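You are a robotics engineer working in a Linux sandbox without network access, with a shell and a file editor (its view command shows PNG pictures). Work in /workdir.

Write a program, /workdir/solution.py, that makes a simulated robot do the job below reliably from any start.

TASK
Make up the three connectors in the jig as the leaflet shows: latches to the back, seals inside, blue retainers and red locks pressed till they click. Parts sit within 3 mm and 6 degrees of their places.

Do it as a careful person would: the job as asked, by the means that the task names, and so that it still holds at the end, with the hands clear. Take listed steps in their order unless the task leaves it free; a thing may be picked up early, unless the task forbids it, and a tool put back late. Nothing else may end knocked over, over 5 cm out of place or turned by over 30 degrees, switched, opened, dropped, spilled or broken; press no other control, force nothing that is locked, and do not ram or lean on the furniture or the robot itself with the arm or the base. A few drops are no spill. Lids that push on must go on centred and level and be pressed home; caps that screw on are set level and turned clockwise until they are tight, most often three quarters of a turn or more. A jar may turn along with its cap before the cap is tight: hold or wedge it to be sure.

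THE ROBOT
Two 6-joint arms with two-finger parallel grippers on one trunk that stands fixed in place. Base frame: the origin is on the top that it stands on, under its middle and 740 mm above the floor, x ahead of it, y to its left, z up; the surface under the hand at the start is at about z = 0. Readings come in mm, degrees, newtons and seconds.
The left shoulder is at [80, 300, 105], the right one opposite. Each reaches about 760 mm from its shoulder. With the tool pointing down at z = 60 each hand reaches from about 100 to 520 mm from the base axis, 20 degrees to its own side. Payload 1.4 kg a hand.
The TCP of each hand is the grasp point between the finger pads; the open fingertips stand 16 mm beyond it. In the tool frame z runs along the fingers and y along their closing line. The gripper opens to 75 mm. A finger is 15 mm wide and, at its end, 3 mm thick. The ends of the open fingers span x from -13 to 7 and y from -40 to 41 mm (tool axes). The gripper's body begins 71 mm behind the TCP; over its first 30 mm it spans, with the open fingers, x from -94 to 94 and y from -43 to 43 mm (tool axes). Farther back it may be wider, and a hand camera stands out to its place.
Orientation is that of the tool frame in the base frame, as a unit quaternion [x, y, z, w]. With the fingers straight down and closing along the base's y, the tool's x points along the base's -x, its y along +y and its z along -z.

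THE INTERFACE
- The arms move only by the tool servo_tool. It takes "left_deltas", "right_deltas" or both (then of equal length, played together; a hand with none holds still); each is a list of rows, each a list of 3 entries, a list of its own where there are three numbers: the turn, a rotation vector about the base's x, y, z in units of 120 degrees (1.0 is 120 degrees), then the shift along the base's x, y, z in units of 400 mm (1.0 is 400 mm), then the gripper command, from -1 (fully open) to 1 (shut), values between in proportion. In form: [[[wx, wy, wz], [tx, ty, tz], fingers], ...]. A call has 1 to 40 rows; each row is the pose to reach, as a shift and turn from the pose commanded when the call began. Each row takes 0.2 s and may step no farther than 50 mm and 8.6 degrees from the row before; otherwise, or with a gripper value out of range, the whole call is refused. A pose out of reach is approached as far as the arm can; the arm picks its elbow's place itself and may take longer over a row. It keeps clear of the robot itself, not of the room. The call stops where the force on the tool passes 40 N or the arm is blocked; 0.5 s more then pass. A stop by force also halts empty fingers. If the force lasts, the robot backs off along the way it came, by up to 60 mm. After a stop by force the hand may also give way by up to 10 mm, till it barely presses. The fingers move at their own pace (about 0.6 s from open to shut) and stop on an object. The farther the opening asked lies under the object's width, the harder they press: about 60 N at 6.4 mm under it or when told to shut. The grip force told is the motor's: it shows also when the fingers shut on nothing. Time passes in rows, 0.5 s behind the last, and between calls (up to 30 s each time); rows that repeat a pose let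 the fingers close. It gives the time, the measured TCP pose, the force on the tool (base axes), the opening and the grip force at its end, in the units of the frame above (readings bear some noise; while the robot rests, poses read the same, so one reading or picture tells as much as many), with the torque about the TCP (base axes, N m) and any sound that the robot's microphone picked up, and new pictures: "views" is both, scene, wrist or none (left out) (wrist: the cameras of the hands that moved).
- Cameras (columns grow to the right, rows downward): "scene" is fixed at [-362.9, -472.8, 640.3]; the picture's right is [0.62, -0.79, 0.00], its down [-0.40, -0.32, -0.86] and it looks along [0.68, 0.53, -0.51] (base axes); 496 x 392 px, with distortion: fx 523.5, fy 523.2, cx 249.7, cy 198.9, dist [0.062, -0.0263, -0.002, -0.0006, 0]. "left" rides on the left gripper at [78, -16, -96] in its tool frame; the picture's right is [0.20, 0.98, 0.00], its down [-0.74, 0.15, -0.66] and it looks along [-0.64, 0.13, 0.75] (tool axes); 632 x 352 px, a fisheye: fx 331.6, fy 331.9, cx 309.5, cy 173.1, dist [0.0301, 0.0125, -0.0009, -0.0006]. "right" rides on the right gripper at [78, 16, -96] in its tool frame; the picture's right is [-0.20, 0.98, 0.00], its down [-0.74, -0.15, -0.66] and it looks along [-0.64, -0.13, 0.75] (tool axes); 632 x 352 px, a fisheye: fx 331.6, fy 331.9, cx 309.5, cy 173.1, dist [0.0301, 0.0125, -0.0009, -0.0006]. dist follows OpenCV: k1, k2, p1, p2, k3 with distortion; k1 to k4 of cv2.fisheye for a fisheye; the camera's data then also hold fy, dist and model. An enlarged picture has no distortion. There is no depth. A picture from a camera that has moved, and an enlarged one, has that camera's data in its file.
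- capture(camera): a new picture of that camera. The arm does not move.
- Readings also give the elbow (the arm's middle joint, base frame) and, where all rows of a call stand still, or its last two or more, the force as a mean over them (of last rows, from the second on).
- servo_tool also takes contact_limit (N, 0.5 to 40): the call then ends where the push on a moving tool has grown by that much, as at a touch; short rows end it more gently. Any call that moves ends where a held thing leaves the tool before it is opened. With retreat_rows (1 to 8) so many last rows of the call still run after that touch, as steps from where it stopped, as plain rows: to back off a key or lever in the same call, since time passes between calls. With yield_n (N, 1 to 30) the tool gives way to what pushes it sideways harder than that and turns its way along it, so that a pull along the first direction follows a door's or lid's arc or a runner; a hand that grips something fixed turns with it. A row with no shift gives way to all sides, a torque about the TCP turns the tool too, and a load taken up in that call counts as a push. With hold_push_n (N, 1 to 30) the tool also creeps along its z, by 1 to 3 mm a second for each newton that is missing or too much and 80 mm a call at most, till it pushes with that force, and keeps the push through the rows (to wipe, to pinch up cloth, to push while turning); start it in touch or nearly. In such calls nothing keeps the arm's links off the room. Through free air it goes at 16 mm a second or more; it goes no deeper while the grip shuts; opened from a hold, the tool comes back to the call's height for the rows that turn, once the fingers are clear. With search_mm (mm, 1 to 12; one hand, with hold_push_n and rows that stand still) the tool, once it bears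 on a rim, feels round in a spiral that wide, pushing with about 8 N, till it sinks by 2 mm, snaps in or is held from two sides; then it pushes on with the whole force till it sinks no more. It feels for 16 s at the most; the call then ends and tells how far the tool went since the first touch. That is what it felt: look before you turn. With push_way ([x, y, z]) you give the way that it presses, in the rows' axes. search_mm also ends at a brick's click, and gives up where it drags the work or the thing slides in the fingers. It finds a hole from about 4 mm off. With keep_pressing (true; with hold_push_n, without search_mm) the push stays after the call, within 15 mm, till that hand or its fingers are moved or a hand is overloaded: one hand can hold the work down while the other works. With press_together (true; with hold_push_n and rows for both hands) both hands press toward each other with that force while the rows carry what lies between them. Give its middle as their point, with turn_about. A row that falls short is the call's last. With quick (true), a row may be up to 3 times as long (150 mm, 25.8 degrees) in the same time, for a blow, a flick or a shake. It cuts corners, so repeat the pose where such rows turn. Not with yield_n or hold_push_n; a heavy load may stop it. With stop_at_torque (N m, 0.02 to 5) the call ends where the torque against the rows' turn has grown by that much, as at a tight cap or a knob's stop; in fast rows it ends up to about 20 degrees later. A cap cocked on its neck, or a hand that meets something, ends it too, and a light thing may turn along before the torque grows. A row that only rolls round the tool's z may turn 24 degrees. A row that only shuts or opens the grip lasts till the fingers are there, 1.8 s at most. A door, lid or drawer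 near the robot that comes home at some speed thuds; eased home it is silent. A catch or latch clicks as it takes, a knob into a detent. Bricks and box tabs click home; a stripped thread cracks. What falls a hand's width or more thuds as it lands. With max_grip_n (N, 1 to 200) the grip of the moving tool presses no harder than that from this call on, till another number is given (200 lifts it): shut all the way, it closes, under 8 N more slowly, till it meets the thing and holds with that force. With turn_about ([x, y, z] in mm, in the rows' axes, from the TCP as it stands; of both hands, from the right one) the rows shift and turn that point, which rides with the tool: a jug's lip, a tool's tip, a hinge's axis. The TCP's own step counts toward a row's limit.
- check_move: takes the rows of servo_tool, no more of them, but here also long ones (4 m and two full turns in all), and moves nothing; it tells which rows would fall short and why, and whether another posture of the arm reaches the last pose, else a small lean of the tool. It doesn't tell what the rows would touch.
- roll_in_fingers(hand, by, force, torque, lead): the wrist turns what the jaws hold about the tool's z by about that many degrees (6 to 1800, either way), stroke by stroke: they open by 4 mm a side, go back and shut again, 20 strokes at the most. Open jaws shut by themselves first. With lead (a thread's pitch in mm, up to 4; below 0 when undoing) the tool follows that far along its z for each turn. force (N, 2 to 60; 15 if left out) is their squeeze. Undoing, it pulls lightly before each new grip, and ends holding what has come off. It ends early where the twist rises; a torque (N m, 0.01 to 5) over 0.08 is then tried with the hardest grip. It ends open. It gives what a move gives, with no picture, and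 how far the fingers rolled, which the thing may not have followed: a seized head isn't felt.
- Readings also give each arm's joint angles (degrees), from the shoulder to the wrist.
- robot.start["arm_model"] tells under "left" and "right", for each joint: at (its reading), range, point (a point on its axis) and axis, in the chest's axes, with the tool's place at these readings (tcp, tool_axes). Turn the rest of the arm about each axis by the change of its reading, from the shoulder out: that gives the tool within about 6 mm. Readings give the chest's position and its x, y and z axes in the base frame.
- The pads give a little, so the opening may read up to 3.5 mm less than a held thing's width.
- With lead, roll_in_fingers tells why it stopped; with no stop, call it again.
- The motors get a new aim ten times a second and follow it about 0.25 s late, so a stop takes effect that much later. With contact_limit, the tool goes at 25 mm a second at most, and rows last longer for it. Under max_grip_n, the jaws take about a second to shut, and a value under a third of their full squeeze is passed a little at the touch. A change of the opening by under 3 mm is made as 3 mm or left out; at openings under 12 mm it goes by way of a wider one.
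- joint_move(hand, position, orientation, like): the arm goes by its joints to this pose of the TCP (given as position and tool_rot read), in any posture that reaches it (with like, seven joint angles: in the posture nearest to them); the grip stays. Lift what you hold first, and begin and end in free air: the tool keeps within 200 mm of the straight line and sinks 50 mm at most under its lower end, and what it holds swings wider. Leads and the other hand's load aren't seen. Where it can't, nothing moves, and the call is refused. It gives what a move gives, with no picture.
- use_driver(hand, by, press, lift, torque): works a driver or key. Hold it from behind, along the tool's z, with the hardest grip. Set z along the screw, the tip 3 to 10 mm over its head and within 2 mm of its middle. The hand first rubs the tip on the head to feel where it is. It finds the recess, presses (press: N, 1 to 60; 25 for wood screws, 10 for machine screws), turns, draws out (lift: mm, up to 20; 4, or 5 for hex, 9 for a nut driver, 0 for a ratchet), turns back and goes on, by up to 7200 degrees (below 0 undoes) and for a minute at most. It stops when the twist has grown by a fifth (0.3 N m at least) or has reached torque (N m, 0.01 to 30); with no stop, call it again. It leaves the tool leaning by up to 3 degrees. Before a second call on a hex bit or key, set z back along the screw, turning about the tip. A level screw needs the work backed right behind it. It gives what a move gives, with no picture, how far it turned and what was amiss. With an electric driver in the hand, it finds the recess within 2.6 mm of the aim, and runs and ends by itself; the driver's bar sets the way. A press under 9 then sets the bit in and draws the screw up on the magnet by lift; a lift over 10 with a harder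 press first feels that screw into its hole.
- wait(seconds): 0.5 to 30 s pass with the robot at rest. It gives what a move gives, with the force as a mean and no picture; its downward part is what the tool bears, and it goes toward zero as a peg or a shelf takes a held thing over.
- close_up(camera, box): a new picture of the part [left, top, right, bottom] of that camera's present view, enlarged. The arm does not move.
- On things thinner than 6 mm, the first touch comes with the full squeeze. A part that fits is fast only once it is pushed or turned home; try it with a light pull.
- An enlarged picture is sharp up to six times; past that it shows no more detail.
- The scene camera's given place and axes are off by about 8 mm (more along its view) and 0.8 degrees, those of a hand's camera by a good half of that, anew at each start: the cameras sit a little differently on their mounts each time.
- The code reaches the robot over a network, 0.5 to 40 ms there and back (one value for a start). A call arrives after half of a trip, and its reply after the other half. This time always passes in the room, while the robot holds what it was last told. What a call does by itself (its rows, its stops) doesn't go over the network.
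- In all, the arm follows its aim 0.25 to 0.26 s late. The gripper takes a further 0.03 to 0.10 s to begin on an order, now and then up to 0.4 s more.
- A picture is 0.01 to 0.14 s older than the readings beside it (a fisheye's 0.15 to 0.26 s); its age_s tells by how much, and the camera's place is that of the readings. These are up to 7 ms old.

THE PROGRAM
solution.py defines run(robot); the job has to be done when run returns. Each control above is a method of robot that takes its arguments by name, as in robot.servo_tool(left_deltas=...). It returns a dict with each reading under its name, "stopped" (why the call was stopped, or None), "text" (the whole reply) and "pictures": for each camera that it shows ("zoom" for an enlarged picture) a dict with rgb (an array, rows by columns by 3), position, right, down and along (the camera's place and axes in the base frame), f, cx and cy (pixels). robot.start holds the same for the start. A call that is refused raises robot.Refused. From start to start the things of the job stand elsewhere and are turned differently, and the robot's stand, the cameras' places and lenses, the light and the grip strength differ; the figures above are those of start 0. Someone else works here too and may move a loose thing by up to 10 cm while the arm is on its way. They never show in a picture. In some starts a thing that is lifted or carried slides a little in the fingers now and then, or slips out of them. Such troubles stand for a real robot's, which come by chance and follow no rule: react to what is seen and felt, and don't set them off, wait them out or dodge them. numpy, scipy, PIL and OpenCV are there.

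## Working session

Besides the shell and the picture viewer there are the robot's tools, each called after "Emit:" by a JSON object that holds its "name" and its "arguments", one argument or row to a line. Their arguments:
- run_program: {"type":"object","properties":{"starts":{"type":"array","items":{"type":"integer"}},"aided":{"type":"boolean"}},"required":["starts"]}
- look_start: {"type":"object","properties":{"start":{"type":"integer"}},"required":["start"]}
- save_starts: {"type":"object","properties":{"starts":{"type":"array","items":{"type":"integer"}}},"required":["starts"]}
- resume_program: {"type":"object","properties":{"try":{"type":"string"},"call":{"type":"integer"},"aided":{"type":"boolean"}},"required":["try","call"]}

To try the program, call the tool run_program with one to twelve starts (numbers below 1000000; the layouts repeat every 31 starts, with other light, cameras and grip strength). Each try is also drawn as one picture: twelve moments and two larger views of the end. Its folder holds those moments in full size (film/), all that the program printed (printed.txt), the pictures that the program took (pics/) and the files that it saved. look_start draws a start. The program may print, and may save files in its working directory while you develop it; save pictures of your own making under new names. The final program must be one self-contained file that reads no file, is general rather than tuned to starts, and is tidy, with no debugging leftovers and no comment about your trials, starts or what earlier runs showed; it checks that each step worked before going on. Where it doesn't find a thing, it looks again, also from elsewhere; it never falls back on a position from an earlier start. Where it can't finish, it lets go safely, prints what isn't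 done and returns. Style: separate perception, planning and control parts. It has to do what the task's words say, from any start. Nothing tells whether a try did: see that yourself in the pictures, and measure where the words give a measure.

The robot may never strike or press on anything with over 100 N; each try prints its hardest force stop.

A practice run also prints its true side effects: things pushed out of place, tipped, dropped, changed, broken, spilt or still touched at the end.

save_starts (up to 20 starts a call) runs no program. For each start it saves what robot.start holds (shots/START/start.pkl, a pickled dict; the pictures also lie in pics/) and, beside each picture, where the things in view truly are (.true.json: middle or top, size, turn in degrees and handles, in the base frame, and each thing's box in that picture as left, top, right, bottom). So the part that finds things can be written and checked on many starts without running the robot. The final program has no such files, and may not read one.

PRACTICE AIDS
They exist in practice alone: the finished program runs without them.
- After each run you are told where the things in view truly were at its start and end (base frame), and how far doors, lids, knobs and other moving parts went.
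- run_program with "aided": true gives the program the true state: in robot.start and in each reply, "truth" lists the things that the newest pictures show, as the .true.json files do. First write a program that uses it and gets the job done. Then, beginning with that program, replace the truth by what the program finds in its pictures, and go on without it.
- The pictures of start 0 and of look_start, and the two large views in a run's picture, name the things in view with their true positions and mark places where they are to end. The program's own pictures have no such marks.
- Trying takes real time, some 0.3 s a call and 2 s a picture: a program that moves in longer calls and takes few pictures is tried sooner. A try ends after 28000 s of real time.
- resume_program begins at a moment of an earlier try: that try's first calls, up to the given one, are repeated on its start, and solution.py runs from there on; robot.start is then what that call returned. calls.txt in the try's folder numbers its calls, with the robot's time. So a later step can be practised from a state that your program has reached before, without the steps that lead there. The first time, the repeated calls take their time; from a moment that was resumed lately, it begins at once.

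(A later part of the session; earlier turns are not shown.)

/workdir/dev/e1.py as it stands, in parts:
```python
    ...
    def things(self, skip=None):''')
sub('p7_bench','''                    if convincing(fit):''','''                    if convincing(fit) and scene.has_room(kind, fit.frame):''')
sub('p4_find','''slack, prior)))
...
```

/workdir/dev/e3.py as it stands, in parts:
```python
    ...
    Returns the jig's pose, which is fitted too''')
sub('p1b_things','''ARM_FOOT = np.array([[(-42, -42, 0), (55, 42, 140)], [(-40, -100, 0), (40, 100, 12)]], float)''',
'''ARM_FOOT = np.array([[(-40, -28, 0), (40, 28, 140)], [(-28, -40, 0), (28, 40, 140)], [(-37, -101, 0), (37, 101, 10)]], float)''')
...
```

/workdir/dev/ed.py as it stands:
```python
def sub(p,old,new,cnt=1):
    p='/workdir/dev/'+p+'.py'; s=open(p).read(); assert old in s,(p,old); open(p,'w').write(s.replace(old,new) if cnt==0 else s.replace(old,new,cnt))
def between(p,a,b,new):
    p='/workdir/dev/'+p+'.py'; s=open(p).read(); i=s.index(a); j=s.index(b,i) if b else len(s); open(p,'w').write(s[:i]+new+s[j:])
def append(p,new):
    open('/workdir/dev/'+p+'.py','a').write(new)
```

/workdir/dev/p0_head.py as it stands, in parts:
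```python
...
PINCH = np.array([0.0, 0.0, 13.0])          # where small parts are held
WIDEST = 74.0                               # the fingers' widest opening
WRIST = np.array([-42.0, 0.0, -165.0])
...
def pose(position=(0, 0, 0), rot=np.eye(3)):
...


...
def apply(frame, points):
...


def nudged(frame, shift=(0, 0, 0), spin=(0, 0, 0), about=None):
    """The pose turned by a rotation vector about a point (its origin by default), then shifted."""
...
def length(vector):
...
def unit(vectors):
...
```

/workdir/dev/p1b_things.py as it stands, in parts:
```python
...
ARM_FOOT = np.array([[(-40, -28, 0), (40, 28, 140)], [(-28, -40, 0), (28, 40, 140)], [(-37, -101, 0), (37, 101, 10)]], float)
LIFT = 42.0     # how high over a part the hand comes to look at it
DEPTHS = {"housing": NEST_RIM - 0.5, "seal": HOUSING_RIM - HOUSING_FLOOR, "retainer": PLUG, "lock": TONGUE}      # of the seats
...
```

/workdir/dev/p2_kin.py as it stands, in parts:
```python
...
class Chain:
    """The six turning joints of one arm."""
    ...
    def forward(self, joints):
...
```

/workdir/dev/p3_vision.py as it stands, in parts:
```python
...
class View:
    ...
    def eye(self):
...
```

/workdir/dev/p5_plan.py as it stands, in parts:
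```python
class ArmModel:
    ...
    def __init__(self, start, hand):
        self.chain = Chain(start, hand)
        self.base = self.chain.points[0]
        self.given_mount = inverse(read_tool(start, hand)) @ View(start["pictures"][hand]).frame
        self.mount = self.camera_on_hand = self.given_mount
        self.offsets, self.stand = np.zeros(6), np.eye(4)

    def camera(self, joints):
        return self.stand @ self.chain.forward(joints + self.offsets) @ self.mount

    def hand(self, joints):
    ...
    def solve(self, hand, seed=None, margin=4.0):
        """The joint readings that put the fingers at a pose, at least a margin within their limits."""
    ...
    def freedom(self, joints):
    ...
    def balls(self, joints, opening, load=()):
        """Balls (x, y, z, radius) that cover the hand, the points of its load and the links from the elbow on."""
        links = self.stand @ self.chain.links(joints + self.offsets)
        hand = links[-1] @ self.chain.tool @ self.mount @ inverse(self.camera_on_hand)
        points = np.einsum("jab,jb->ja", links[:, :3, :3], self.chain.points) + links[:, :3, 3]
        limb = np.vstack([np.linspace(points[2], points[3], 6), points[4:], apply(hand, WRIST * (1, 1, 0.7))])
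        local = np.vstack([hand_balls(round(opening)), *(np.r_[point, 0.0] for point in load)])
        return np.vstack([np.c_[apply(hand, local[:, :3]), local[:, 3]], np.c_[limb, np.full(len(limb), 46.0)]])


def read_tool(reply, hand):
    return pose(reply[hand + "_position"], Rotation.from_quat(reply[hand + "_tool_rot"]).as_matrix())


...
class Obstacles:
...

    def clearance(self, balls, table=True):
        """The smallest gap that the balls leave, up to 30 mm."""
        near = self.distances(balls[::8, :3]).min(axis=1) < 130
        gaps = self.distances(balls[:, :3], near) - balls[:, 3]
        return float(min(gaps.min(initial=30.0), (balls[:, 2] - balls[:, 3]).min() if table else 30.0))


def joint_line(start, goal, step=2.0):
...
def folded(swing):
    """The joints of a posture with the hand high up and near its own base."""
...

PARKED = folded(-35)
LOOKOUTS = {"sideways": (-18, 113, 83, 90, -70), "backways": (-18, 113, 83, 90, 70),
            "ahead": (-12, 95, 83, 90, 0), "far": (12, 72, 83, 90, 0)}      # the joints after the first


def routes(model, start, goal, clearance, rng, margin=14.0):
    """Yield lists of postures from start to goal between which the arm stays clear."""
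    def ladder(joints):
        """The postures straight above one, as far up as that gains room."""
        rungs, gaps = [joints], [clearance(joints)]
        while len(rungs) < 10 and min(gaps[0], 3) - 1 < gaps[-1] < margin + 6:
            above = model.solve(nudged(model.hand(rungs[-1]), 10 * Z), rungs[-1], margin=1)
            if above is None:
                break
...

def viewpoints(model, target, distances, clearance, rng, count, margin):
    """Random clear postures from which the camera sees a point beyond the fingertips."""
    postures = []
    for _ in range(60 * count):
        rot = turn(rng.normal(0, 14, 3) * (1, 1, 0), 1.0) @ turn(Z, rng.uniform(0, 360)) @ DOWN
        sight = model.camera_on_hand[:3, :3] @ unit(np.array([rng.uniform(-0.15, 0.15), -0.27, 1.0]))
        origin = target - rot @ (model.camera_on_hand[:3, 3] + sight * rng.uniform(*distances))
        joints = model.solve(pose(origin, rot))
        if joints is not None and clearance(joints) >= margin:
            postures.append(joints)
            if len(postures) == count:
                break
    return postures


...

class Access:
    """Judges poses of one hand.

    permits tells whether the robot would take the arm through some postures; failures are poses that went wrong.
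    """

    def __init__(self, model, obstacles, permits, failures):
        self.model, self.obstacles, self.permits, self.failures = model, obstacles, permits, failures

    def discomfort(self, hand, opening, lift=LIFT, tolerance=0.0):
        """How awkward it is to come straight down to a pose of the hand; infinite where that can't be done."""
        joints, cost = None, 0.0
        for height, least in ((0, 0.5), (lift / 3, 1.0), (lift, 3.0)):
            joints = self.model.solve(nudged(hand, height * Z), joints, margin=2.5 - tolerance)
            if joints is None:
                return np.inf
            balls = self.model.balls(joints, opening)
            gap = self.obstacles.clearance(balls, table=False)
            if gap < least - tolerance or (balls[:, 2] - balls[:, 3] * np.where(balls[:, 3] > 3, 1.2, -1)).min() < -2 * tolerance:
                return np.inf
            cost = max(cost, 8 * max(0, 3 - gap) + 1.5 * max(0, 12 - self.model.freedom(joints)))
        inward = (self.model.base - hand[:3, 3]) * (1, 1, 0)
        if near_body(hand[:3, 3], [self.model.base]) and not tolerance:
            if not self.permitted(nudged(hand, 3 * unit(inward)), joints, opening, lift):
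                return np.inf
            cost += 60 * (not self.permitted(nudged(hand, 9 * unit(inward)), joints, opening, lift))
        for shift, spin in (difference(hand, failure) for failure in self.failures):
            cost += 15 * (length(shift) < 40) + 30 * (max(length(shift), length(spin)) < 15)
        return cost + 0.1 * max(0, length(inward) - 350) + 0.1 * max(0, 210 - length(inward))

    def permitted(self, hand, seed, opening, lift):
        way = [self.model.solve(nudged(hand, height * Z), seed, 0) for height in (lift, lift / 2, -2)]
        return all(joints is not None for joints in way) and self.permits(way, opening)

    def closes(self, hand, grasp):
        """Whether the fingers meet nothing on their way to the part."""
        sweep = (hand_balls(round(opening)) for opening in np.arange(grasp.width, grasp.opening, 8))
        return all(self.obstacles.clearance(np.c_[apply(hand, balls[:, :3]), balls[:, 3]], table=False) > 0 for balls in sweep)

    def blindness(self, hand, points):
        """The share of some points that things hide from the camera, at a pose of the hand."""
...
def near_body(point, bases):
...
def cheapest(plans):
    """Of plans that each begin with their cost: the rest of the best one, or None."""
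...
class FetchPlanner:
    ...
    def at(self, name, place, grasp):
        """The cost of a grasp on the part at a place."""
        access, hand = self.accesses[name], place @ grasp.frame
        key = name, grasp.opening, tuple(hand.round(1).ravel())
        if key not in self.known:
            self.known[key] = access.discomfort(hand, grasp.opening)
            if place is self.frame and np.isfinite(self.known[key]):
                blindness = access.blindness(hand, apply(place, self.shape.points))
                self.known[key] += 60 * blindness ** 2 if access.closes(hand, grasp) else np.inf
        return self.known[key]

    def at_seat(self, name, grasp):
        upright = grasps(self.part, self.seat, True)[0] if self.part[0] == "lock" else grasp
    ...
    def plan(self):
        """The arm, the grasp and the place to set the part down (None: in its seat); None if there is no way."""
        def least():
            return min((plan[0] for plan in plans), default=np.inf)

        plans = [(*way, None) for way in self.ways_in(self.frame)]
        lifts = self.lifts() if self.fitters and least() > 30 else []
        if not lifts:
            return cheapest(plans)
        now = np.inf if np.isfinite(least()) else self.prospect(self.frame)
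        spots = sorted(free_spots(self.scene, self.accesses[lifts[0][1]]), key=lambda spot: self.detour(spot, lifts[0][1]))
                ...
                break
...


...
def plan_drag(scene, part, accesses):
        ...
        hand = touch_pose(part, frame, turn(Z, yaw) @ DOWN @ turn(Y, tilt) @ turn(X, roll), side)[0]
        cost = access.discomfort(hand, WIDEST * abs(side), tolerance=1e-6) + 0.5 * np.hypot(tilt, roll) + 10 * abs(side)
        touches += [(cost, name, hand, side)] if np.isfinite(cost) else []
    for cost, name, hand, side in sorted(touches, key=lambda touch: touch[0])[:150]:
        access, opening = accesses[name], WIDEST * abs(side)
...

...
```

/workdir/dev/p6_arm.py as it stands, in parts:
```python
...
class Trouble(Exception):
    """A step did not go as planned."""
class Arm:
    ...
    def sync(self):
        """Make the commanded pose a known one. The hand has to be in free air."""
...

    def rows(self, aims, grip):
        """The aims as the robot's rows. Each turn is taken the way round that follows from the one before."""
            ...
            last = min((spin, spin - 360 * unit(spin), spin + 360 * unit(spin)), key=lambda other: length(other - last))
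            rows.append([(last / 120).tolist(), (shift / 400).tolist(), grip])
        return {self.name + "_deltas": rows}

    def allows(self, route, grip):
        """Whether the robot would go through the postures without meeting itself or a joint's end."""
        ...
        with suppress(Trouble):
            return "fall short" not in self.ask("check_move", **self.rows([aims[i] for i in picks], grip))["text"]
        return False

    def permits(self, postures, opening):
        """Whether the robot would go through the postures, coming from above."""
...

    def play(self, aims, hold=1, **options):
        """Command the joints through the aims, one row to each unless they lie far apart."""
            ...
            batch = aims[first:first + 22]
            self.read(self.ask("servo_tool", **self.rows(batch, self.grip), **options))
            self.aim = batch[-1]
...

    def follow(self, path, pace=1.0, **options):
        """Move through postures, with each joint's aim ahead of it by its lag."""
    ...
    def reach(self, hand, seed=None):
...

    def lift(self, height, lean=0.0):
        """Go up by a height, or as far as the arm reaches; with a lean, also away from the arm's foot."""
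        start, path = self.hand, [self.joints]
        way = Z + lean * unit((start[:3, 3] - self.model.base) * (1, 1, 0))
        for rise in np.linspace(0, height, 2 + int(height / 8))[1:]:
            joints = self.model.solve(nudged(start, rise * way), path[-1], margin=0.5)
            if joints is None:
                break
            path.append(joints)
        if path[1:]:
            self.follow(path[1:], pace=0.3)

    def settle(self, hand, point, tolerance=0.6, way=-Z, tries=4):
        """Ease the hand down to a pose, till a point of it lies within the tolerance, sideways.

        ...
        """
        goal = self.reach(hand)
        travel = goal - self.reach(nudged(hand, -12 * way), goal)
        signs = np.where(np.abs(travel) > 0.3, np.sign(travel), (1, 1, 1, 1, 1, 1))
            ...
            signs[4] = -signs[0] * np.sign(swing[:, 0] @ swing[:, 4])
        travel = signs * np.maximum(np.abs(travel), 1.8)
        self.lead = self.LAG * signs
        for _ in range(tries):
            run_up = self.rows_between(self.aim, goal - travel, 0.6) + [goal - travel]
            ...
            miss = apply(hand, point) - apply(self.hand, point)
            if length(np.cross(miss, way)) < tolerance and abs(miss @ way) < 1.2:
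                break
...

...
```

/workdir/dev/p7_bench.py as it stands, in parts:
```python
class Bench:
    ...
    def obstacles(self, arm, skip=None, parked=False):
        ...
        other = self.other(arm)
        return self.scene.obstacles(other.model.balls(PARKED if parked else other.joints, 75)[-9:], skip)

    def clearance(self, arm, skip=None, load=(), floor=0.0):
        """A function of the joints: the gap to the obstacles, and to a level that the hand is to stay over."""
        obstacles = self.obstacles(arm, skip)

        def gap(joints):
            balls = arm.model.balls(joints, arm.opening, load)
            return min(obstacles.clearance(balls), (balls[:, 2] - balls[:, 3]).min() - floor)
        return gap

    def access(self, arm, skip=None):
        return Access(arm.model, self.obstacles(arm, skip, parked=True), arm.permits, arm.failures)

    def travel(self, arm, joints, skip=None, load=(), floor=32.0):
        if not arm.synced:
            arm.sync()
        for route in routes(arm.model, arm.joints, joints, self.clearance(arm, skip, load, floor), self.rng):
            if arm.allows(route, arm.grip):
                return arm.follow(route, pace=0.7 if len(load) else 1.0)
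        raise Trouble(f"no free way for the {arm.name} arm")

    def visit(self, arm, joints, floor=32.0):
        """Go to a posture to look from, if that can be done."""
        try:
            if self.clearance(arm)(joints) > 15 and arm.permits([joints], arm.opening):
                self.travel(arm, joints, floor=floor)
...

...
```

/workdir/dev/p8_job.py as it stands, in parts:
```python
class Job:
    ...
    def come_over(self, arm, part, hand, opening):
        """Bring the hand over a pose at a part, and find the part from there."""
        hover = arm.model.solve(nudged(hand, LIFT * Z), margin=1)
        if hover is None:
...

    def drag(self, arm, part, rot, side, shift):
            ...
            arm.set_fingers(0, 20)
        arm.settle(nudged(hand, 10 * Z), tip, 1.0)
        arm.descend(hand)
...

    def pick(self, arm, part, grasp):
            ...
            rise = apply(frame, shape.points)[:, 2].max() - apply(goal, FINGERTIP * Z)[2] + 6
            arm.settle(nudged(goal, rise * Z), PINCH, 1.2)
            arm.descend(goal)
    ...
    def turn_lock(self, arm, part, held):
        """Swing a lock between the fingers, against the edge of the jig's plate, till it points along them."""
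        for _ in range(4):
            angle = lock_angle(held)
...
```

```bash
cd /workdir/dev; mkdir -p bak; cp p*.py bak/; cat > e2.py <<'EOF'
from ed import *
sub('p1b_things','''LIFT = 42.0 ''','''# Rods (two ends and a radius): the left hand, and the room that the robot keeps free round its own body.
FINGER_RODS = np.array([(8, 2, 13, 6, 6, -11, -1), (3, 3, -12, 3, 21, -59, 4), (-5, 3, 13, -26, 5, -11, 0),
                        (-25, 5, -13, -75, 23, -63, 4), (-2, 14, -67, -86, 14, -62, 11)], float)
PALM_RODS = np.array([(-12, 18, -81, -76, 22, -76, 19), (-12, -18, -81, -76, -22, -76, 19), (0, -27, -71, -6, 35, -80, 9),
                      (-13, -10, -115, 81, -9, -124, 5), (79, -17, -106, 85, -17, -113, 14), (-41, 0, -103, -48, 0, -190, 29)], float)
FOOT_RODS = np.array([(25, -81, 46, 23, 82, 46, 21), (7, -93, 45, 5, 93, 45, 24), (-24, -84, 45, -17, 87, 44, 24)], float)
SHOULDER_RODS = np.array([(2, 0, 76, 26, 0, 104, 45)], float)
UPPER_ARM_RODS = np.array([(-3, -27, 1, -3, 27, 1, 30), (9, 0, 28, -36, 0, 236, 41)], float)
STAND_RODS = np.array([(-7, 0, 0, -4, 0, 78, 39), (10, 0, 72, -122, 0, 459, 19), (38, -20, 38, 38, 20, 38, 17),
                       (17, 34, 37, -19, 41, 31, 21), (17, -34, 37, -19, -41, 31, 21)], float)
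LIFT = 42.0 ''')
sub('p5_plan','''        self.offsets, self.stand = np.zeros(6), np.eye(4)

''','''        self.offsets, self.stand = np.zeros(6), np.eye(4)
        neighbour = body_rods(Chain(start, "left" if hand == "right" else "right"), PARKED)
        self.fixed_rods = np.vstack([STAND_RODS, neighbour + 6 * np.eye(7)[6]])

''')
sub('p5_plan','''        """Balls (x, y, z, radius) that cover the hand, the points of its load and the links from the elbow on."""
''','''        """Balls (x, y, z, radius) that cover the hand, the points of its load and, as the last 12, the arm's links."""
''')
sub('p5_plan','''        limb = np.vstack([np.linspace(points[2], points[3], 6), points[4:], apply(hand, WRIST * (1, 1, 0.7))])
''','''        limb = np.vstack([np.linspace(points[2], points[1], 4, endpoint=False)[1:], np.linspace(points[2], points[3], 6),
                          points[4:], apply(hand, WRIST * (1, 1, 0.7))])
''')
sub('p5_plan','''

def read_tool(reply, hand):''','''
    def leeway(self, joints, opening):
        """How far the hand is from where the robot would refuse to take it, to keep clear of itself."""
        rods, balls = np.vstack([body_rods(self.chain, joints), self.fixed_rods]), hand_skeleton(round(opening))
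        offsets = apply(self.chain.forward(joints), balls[:, :3] * (1, self.chain.mirror, 1))[:, None] - rods[:, :3]
        spans = rods[:, 3:6] - rods[:, :3]
        shares = np.clip((offsets * spans).sum(axis=2) / (spans * spans).sum(axis=1), 0, 1)
        return float((np.linalg.norm(offsets - shares[..., None] * spans, axis=2) - rods[:, 6] - balls[:, 3:]).min())


def body_rods(chain, joints):
    """The rods round an arm's foot, shoulder and upper arm, in the base frame."""
    links, foot = chain.links(joints), chain.points[0] * (1, 1, 0)
    across, shoulder = links[0, :3, :3] @ chain.axes[1], apply(links[1], chain.points[1])
    along = unit(apply(links[2], chain.points[2]) - shoulder)
    placed = ((FOOT_RODS, pose(foot)), (SHOULDER_RODS, pose(foot, np.array([np.cross(across, Z), across, Z]).T)),
              (UPPER_ARM_RODS, pose(shoulder, np.array([np.cross(across, along), across, along]).T)))
    return np.vstack([np.c_[apply(frame, rods[:, :3]), apply(frame, rods[:, 3:6]), rods[:, 6]] for rods, frame in placed])


@lru_cache(maxsize=None)
def hand_skeleton(opening):
    """Balls along the rods of the hand."""
    finger = FINGER_RODS + np.r_[Y, Y, 0] * opening / 2
    rods = np.vstack([finger, finger * (1, -1, 1, 1, -1, 1, 1), PALM_RODS])
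    return np.vstack(np.linspace(rods[:, [0, 1, 2, 6]], rods[:, 3:], 7))


def read_tool(reply, hand):''')
between('p5_plan','def routes(model','def viewpoints(','''def withdrawn(model, hand, height):
    """A pose of the hand, raised by a height. Close to the robot's body it goes along its own axis."""
    cramped = min(length(hand[:2, 3] - model.base[:2]), length(hand[:2, 3]) + 30) < 170 and hand[2, 2] < -0.7
    return nudged(hand, height * (hand[:3, 2] / hand[2, 2] if cramped else Z))


def routes(model, start, goal, clearance, rng, margin=14.0):
    """Yield lists of postures from start to goal between which the arm stays clear.

    clearance gives several gaps. Each has to reach the margin, or to grow toward it from an end where it is less.
    """
    def ladder(joints):
        """The postures above one, as far up as that gains room."""
        rungs, gaps = [joints], [clearance(joints)]
        while len(rungs) < 10 and gaps[-1].min() < margin + 6:
            above = model.solve(withdrawn(model, model.hand(rungs[-1]), 10), rungs[-1], margin=1)
            if above is None or (clearance(above) < np.minimum(gaps[0], 3) - 1).any():
                break
            rungs.append(above)
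            gaps.append(clearance(above))
        return rungs[:1 + int(np.argmax(np.min(gaps, axis=1) - 0.5 * np.arange(len(gaps))))]

    def free(joints):
        needs = [least + 0.3 * np.abs(joints - end).max() for least, end in zip(margins, ends)]
        return (clearance(joints) >= np.minimum(margin, np.minimum(*needs))).all()

    def drawn_in(joints, share):
        return joints + share * (folded(joints[0]) - joints) * (1, 1, 1, 1, 1, 0)

    up, down = [start], [goal]
    for attempt in range(-1, 200):
        if attempt == 0:
            up, down = ladder(start), ladder(goal)
        if attempt <= 0:
            ends = up[-1], down[-1]
            margins = [clearance(end) - 1.0 for end in ends]
        shares = [(0, 0.2, 0.5, 1)[max(attempt, 0)]] * 2 if attempt < 4 else rng.uniform(0, 1, 2)
        vias = [drawn_in(end, share) for end, share in zip(ends, shares)]
        if attempt >= 4:
            cruise = rng.uniform((0, -22, -15, -25, -10, -110), (0, 10, 22, 3, 10, 110))
            vias[1:1] = [folded(end[0] + rng.uniform(-25, 25)) + cruise for end in ends][:attempt % 3]
        route = [ends[0], *vias, ends[1]]
        if all(map(free, vias)) and all(free(joints) for a, b in zip(route, route[1:]) for joints in joint_line(a, b, 2.5)):
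            yield up[1:] + vias + down[::-1]


''')
sub('p5_plan','clearance(joints) >= margin:','clearance(joints).min() >= margin:')
between('p5_plan','class Access:','    def closes(','''class Access:
    """Judges poses of one hand. failures are poses that went wrong."""

    def __init__(self, model, obstacles, failures):
        self.model, self.obstacles, self.failures = model, obstacles, failures

    def discomfort(self, hand, opening, lift=LIFT, tolerance=0.0):
        """How awkward it is to come down to a pose of the hand; infinite where that can't be done."""
        joints, cost = None, 0.0
        for height, least in ((0, 0.5), (lift / 3, 1.0), (lift, 3.0)):
            joints = self.model.solve(withdrawn(self.model, hand, height), joints, margin=2.5 - tolerance)
            if joints is None:
                return np.inf
            balls = self.model.balls(joints, opening)
            gap = self.obstacles.clearance(balls, table=False)
            if gap < least - tolerance or (balls[:, 2] - balls[:, 3] * np.where(balls[:, 3] > 3, 1.2, -1)).min() < -2 * tolerance:
                return np.inf
            leeway = self.model.leeway(joints, opening)
            if leeway < LEEWAY - 2 * tolerance:
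                return np.inf
            cost = max(cost, 8 * max(0, 3 - gap) + 1.5 * max(0, 12 - self.model.freedom(joints)) + 6 * max(0, LEEWAY + 9 - leeway))
        for shift, spin in (difference(hand, failure) for failure in self.failures):
            cost += 15 * (length(shift) < 40) + 30 * (max(length(shift), length(spin)) < 15)
        radius = length(hand[:2, 3] - self.model.base[:2])
        return cost + 0.1 * max(0, radius - 350) + 0.1 * max(0, 210 - radius)

''')
sub('p5_plan','''                self.known[key] += 60 * blindness ** 2 if access.closes(hand, grasp) else np.inf
''','''                self.known[key] += 60 * blindness ** 2 if access.closes(hand, grasp) else np.inf
                if near_body(hand[:3, 3], self.scene.bases):
                    self.known[key] += access.discomfort(hand, grasp.width, tolerance=0.5)
''')
sub('p5_plan','''PARKED = folded(-35)
''','''PARKED = folded(-35)
LEEWAY = 5.0    # the least that a planned pose keeps from where the robot would refuse to go
''')
sub('p5_plan','''        cost = access.discomfort(hand, WIDEST * abs(side), tolerance=1e-6) +''','''        cost = access.discomfort(hand, WIDEST * abs(side)) +''')
between('p5_plan','    for cost, name, hand, side in sorted(touches','    return cheapest(plans)','''    for cost, name, hand, side in sorted(touches, key=lambda touch: touch[0])[:40]:
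        access, opening = accesses[name], WIDEST * abs(side)
        cost += 40 * access.blindness(hand, apply(frame, shape.points))
        for drawback, shift in shifts:
            way = max(access.discomfort(nudged(hand, share * shift), opening) for share in (0.3, 0.6, 1))
            plans.append((cost + drawback + way, name, hand[:3, :3], side, shift))
''')
# arm
between('p6_arm','    def lift(self','    def settle(','''    def lift(self, height, lean=0.0):
        """Go up by a height, or as far as the arm reaches; with a lean, also away from the arm's foot."""
        start, path = self.hand, [self.joints]
        outward = lean * unit((start[:3, 3] - self.model.base) * (1, 1, 0))
        for rise in np.linspace(0, height, 2 + int(height / 8))[1:]:
            joints = self.model.solve(nudged(withdrawn(self.model, start, rise), rise * outward), path[-1], margin=0.5)
            if joints is None:
                break
            path.append(joints)
        if path[1:]:
            self.follow(path[1:], pace=0.3)

''')
sub('p6_arm','''tolerance=0.6, way=-Z, tries=4):''','''tolerance=0.6):''')
sub('p6_arm','''self.reach(nudged(hand, -12 * way), goal)''','''self.reach(withdrawn(self.model, hand, 12), goal)''')
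sub('p6_arm','''        travel = signs * np.maximum(np.abs(travel), 1.8)
''','''        run_ups = (signs * np.maximum(np.abs(travel), least) for least in (1.8, 1.0))
        travel = next((longer for longer in run_ups if self.model.leeway(goal - longer, self.opening) > LEEWAY), travel)
''')
sub('p6_arm','for _ in range(tries):','for _ in range(4):')
sub('p6_arm','if length(np.cross(miss, way)) < tolerance and abs(miss @ way) < 1.2:','if length(miss[:2]) < tolerance and abs(miss[2]) < 1.2:')
sub('p6_arm','''    def allows(self, route, grip):''','''    def allows(self, route):''')
sub('p6_arm','for i in picks], grip))','for i in picks]))')
sub('p6_arm','def rows(self, aims, grip):','def rows(self, aims):')
sub('p6_arm','(shift / 400).tolist(), grip])','(shift / 400).tolist(), self.grip])')
sub('p6_arm','self.rows(batch, self.grip)','self.rows(batch)')
between('p6_arm','    def permits(','    def play(','''    def permits(self, joints):
        """Whether the robot would go to a posture, coming from above."""
        return self.allows([np.r_[folded(end[0])[:5], end[5]] for end in (self.aim, joints)] + [joints])

''')
# bench
sub('p7_bench','75)[-9:], skip)','75)[-12:], skip)')
between('p7_bench','    def clearance(self','    def visit(','''    def clearance(self, arm, skip=None, load=(), floor=0.0):
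        """A function of the joints: the gaps to the obstacles, to a level to stay over, and to the robot's own body."""
        obstacles = self.obstacles(arm, skip)

        def gaps(joints):
            balls = arm.model.balls(joints, arm.opening, load)
            return np.array([obstacles.clearance(balls), (balls[:, 2] - balls[:, 3]).min() - floor,
                             2 * arm.model.leeway(joints, arm.opening)])
        return gaps

    def access(self, arm, skip=None):
        return Access(arm.model, self.obstacles(arm, skip, parked=True), arm.failures)

    def travel(self, arm, joints, skip=None, load=(), floor=32.0):
        if not arm.synced or np.abs(arm.aim - arm.joints).max() > 1.0:
            arm.sync()
        for route in routes(arm.model, arm.joints, joints, self.clearance(arm, skip, load, floor), self.rng):
            if arm.allows(route):
                return arm.follow(route, pace=0.7 if len(load) else 1.0)
        raise Trouble(f"no free way for the {arm.name} arm")

''')
sub('p7_bench','self.clearance(arm)(joints) > 15 and arm.permits([joints], arm.opening)','self.clearance(arm)(joints).min() > 15 and arm.permits(joints)')
# job
sub('p8_job','hover = arm.model.solve(nudged(hand, LIFT * Z), margin=1)','hover = arm.model.solve(withdrawn(arm.model, hand, LIFT), margin=1)')
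sub('p8_job','arm.settle(nudged(hand, 10 * Z), tip, 1.0)','arm.settle(withdrawn(arm.model, hand, 10), tip, 1.0)')
sub('p8_job','arm.settle(nudged(goal, rise * Z), PINCH, 1.2)','arm.settle(withdrawn(arm.model, goal, rise), PINCH, 1.2)')
EOF
python e2.py; cat lib.py; grep -n "settle(" p8_job.py | cut -c1-130; grep -n "balls\[::8" p5_plan.py
```

```text
from tools import *
import os
PARTS=[l.strip() for l in open('/workdir/dev/order.txt') if l.strip()]
for f in PARTS: exec(compile(open('/workdir/dev/%s.py'%f).read(),f,'exec'))
69:        arm.settle(withdrawn(arm.model, hand, 10), tip, 1.0)
92:            arm.settle(withdrawn(arm.model, goal, rise), PINCH, 1.2)
154:            arm.settle(nudged(outset, 10 * Z), held[:3, 3], 1.5)
202:                arm.settle(nudged(seat @ twin @ inverse(held), (depth + 7) * Z), held[:3, 3], 0.6)
277:        arm.settle(nudged(goal, 18 * Z), tip)
135:        near = self.distances(balls[::8, :3]).min(axis=1) < 130
```

```bash
cd /workdir; ls; ls dev; cat dev/order.txt; wc -l dev/p*.py; cat dev/mk.sh
```

```text
dev
pics
runs
shots
solution.py
start0
tmp
an1.py
an2.py
an3.py
an4.py
an5.py
an6.py
an7.py
an8.py
an9.py
bak
base0.py
base1.py
cal1.py
cal2.py
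cal3.py
d_exp.py
d_log.py
d_res.py
e1.py
e2.py
e3.py
e4.py
ear.py
ed.py
fin1.py
fin2.py
fin3.py
kin_test.py
lib.py
mk.sh
mont.py
o.png
order.txt
p0_head.py
p1_shape.py
p1b_things.py
p2_kin.py
p3_vision.py
p4_find.py
p5_plan.py
p6_arm.py
p7_bench.py
p8_job.py
rack.py
rack2.py
rack3.py
rep.py
rs.sh
sc1.py
sc2.py
sc3.py
sc4.py
sc5.py
sc6.py
sc7.py
sc8.py
sc9.py
shapes_cal.py
show.sh
st.py
t1.py
t2.py
t20.py
t21.py
t22.py
t23.py
t24.py
t25.py
t3.py
t4.py
t5.py
t6.py
t7.py
t8.py
t9.py
tools.py
p0_head
p1_shape
p1b_things
p3_vision
p4_find
p2_kin
p5_plan
p6_arm
p7_bench
p8_job
    85 dev/p0_head.py
   113 dev/p1_shape.py
   122 dev/p1b_things.py
    52 dev/p2_kin.py
   267 dev/p3_vision.py
   143 dev/p4_find.py
   579 dev/p5_plan.py
   193 dev/p6_arm.py
   180 dev/p7_bench.py
   406 dev/p8_job.py
  2140 total
#!/bin/bash
cd /workdir; (for f in $(cat dev/order.txt) "$@"; do cat dev/$f.py; done) > solution.py; python -c "import ast;ast.parse(open('solution.py').read())"; wc -l solution.py
```

```bash
cd /workdir/dev; cat p2_kin.py; cat p1b_things.py
```

```text
# ======================================================================================== planning

class Chain:
    """The six turning joints of one arm."""
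    JOINTS = [0, 1, 3, 4, 5, 6]

    def __init__(self, start, hand):
        model = start["arm_model"][hand]
        chest = pose(start["chest position"], np.array(start["chest axes"]).T)
        self.home = np.array(model["at"])[self.JOINTS]
        self.limits = np.array(model["range"])[self.JOINTS]
        self.points = apply(chest, np.array(model["point"])[self.JOINTS])
        self.axes = unit(np.array(model["axis"])[self.JOINTS] @ chest[:3, :3].T)
        self.tool = chest @ pose(model["tcp"], Rotation.from_matrix(np.array(model["tool_axes"]).T).as_matrix())
        self.mirror = -np.sign(self.axes[0, 2])
        self.cross = np.cross(np.eye(3)[None], self.axes[:, None])

    def links(self, joints):
        """How each link has moved from its place at the start."""
        angles = np.radians(joints - self.home)[:, None, None]
        rots = np.eye(3) + np.sin(angles) * self.cross + (1 - np.cos(angles)) * self.cross @ self.cross
        frames, frame = [], np.eye(4)
        for rot, point in zip(rots, self.points):
            frame = frame @ pose(point - rot @ point, rot)
            frames.append(frame)
        return np.array(frames)

    def forward(self, joints):
        return self.links(joints)[-1] @ self.tool

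    def jacobian(self, joints):
        """The tool's pose, and its shift and turn for a degree of each joint."""
        links = self.links(joints)
        tool = links[-1] @ self.tool
        axes = np.einsum("jab,jb->ja", links[:, :3, :3], self.axes)
        points = np.einsum("jab,jb->ja", links[:, :3, :3], self.points) + links[:, :3, 3]
        return tool, np.c_[np.radians(np.cross(axes, tool[:3, 3] - points)), axes].T

    def solve(self, goal, seed):
        """The joints near the seed that reach the goal, or None."""
        joints, gain = np.array(seed, float), np.array([1, 1, 1, 4, 4, 4.0])
        for _ in range(30):
            tool, jacobian = self.jacobian(joints)
            error = np.concatenate(difference(goal, tool)) * gain
            if length(error) < 0.01:
                return joints
            jacobian = jacobian * gain[:, None]
            step = np.linalg.solve(jacobian.T @ jacobian + 0.02 * np.eye(6), jacobian.T @ error)
            joints += step * min(1.0, 25 / np.abs(step).max())
        return None


SIZES = ("small", "medium", "large")
NESTS = (-75.0, 0.0, 85.0)
PLATE_TOP, PLATE_FRONT, PLATE_BACK, NEST_RIM = 12.0, -44.9, 34.3, 13.0
HOUSING_FLOOR, HOUSING_RIM, LATCH_Y = 20.0, 36.0, 18.0
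PLUG, TONGUE = 5.5, 12.9
LOCK_HEAD = np.array([0, 0, TONGUE + 7.55])


def hole_pattern(size):
    return 2 + 2 * size, ((14 + 10 * size) / (2 + 2 * size), 6.6)


def housing_shape(size, capped=False):
    """The origin is under the foot; x runs along the housing and y toward its latch. Capped, it wears its retainer."""
    shape, wide, slot = Shape("white"), 26.0 + 10 * size, 8.8 + 2.2 * size
    shape.loft([(wide - 5.4, 14.2, 0), (wide - 3.6, 16, 0.9), (wide - 3.6, 16, 12.5)])
    shape.socket(0, (wide, 22), (wide - 6, 16), 12.5, HOUSING_FLOOR, HOUSING_RIM, 1.0)
    shape.socket(LATCH_Y, (slot + 6.4, 14), (slot, 4), 12.5, HOUSING_FLOOR, HOUSING_RIM, 1.0, skip=((1, -1),))
    shape.holes(*hole_pattern(size), 1.8, HOUSING_RIM + 9 if capped else HOUSING_FLOOR + 0.1)
    if capped:
        shape.box((0, 0, HOUSING_RIM + 4.5), (wide, 22, 9), 1.5, outline=False)
    return shape.finish()


def seal_shape(size):
    shape, wide = Shape("orange"), 19.3 + 10 * size
    shape.loft([(wide - 2.2, 13, 0), (wide, 15.2, 1), (wide, 15.2, 9), (wide - 2, 13.2, 10.1)])
    shape.holes(*hole_pattern(size), 1.13, 10.1)
    return shape.finish()


def retainer_shape(size):
    shape, wide = Shape("blue"), 26.0 + 10 * size
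    shape.box((0, 0, PLUG + 4.5), (wide, 22, 9), 1.5)
    shape.loft([(wide - 8.4, 13.6, 0), (wide - 6.8, 15.2, 0.8), (wide - 6.8, 15.2, PLUG)])
    shape.holes(*hole_pattern(size), 1.8, PLUG + 9)
    return shape.finish()


def lock_shape(size):
    """The origin is at the end of the tongue; z runs toward the head."""
    shape, tongue = Shape("red"), 8.2 + 2.2 * size
    shape.box(LOCK_HEAD, (tongue + 6, 9.1, 15.1), 1.3)
    shape.box((0, 0, TONGUE / 2), (tongue, 3.5, TONGUE), 0.7, skip=((2, 1),))
    return shape.finish()


def jig_shape():
    """The origin is on the plate in the middle nest; x runs toward the large nest and y to the back."""
    shape = Shape("slate")
    for size, x in enumerate(NESTS):
        shape.socket(0, (34.7 + 10 * size, 34.6), (22.85 + 10 * size, 16.85), 0, 0, NEST_RIM, 1.0, x=x)
        shape.slab((x - 5, -17.3, NEST_RIM), (x + 5, -12.3, NEST_RIM + 4))
    shape.box((4.75, -5.3, -PLATE_TOP / 2), (259.5, 79.2, PLATE_TOP), 0.3, skip=((2, -1),), weight=0.5, outline=False)
    ears = [(5, 0, 306, 24, 4), (-137, 0, 9, 9, 8), (147, 0, 9, 9, 8)]
    rack = [(94.5, 84.6, 148, 31.5, 4)] + [(45 + 50 * size, 84.6, 21.8 + 2.2 * size, 14.7, 18) for size in range(3)]
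    for x, y, width, depth, height in ears + rack:
        shape.slab((x - width / 2, y - depth / 2, -PLATE_TOP), (x + width / 2, y + depth / 2, height - PLATE_TOP))
    shape.finish().middle = np.array([5.0, 0.0, 5.0])
    return shape


def leaflet_shape():
    """A board that leans back. The origin is under the middle of its lower edge; z runs up its face."""
    shape = Shape("white")
    for x, z in product(np.arange(-210, 210, 70), np.arange(0, 306, 51)):
        shape.slab((x, 0, z), (x + 70, 6, z + 51))
    return shape.finish()


def fingers_shape(opening):
    """Both fingers in the hand's frame, with the edges of their ends."""
    shape = Shape("dark")
    sections = ((15.2, -4.5, 2.5), (2, -16.5, 4.9), (-11, -25, 7.1), (-36, -42, 18.5), (-62, -80, 29.0))
    for side in (-1, 1):
        def at(x, y, z):
            return np.array([x, side * (opening / 2 + y), z])
        for pair in zip(sections, sections[1:]):
            shape.solid([at(x, y, z) for z, far, thick in pair for x in (far, 6.9) for y in (0.1, thick)])
        shape.edge(at(7, 2.85, 14.6), at(7, 7.3, -11), X, side * Y)
        shape.edge(at(7, 2.2, 15.8), at(7, 1.3, 15.9), X, Z, weight=10.0)
        shape.edge(at(-6.3, 0, 14), at(-16.5, 0, 2), -side * Y, unit(Z * 0.85 - X), weight=0.3)
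    return shape.finish()


SHAPES = {kind: [build(size) for size in range(3)] for kind, build in
          (("housing", housing_shape), ("seal", seal_shape), ("retainer", retainer_shape), ("lock", lock_shape))}
CAPPED = [housing_shape(size, capped=True) for size in range(3)]
JIG, LEAFLET = jig_shape(), leaflet_shape()
LEAFLET_LEAN = 30.0
ROBOT_STAND = np.array([[(-58, -48, 0), (38, 48, 95)], [(-185, -30, 440), (-115, 30, 750)]]
                       + [[(-0.4 * z - 15, -26, z), (-0.4 * z + 60, 26, z + 60)] for z in range(90, 440, 60)], float)
ARM_FOOT = np.array([[(-40, -28, 0), (40, 28, 140)], [(-28, -40, 0), (28, 40, 140)], [(-37, -101, 0), (37, 101, 10)]], float)
# Rods (two ends and a radius): the left hand, and the room that the robot keeps free round its own body.
FINGER_RODS = np.array([(8, 2, 13, 6, 6, -11, -1), (3, 3, -12, 3, 21, -59, 4), (-5, 3, 13, -26, 5, -11, 0),
                        (-25, 5, -13, -75, 23, -63, 4), (-2, 14, -67, -86, 14, -62, 11)], float)
PALM_RODS = np.array([(-12, 18, -81, -76, 22, -76, 19), (-12, -18, -81, -76, -22, -76, 19), (0, -27, -71, -6, 35, -80, 9),
                      (-13, -10, -115, 81, -9, -124, 5), (79, -17, -106, 85, -17, -113, 14), (-41, 0, -103, -48, 0, -190, 29)], float)
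FOOT_RODS = np.array([(25, -81, 46, 23, 82, 46, 21), (7, -93, 45, 5, 93, 45, 24), (-24, -84, 45, -17, 87, 44, 24)], float)
SHOULDER_RODS = np.array([(2, 0, 76, 26, 0, 104, 45)], float)
UPPER_ARM_RODS = np.array([(-3, -27, 1, -3, 27, 1, 30), (9, 0, 28, -36, 0, 236, 41)], float)
STAND_RODS = np.array([(-7, 0, 0, -4, 0, 78, 39), (10, 0, 72, -122, 0, 459, 19), (38, -20, 38, 38, 20, 38, 17),
                       (17, 34, 37, -19, 41, 31, 21), (17, -34, 37, -19, -41, 31, 21)], float)
LIFT = 42.0     # how high over a part the hand comes to look at it
DEPTHS = {"housing": NEST_RIM - 0.5, "seal": HOUSING_RIM - HOUSING_FLOOR, "retainer": PLUG, "lock": TONGUE}      # of the seats
CORES = {"housing": 24.0 * Z, "seal": 5.0 * Z, "retainer": 10.0 * Z, "lock": LOCK_HEAD}     # the middles of the stoutest parts


def shape_of(part):
    return SHAPES[part[0]][part[1]]


def name_of(part):
    return f"{SIZES[part[1]]} {part[0]}"


def seat_in_receiver(part):
    """Where a part belongs in the jig's frame (a housing) or in its housing's frame."""
    return pose({"housing": (NESTS[part[1]], 0, 0.5), "seal": (0, 0, HOUSING_FLOOR), "retainer": (0, 0, HOUSING_RIM - PLUG),
                 "lock": (0, LATCH_Y, HOUSING_RIM - TONGUE)}[part[0]])
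```

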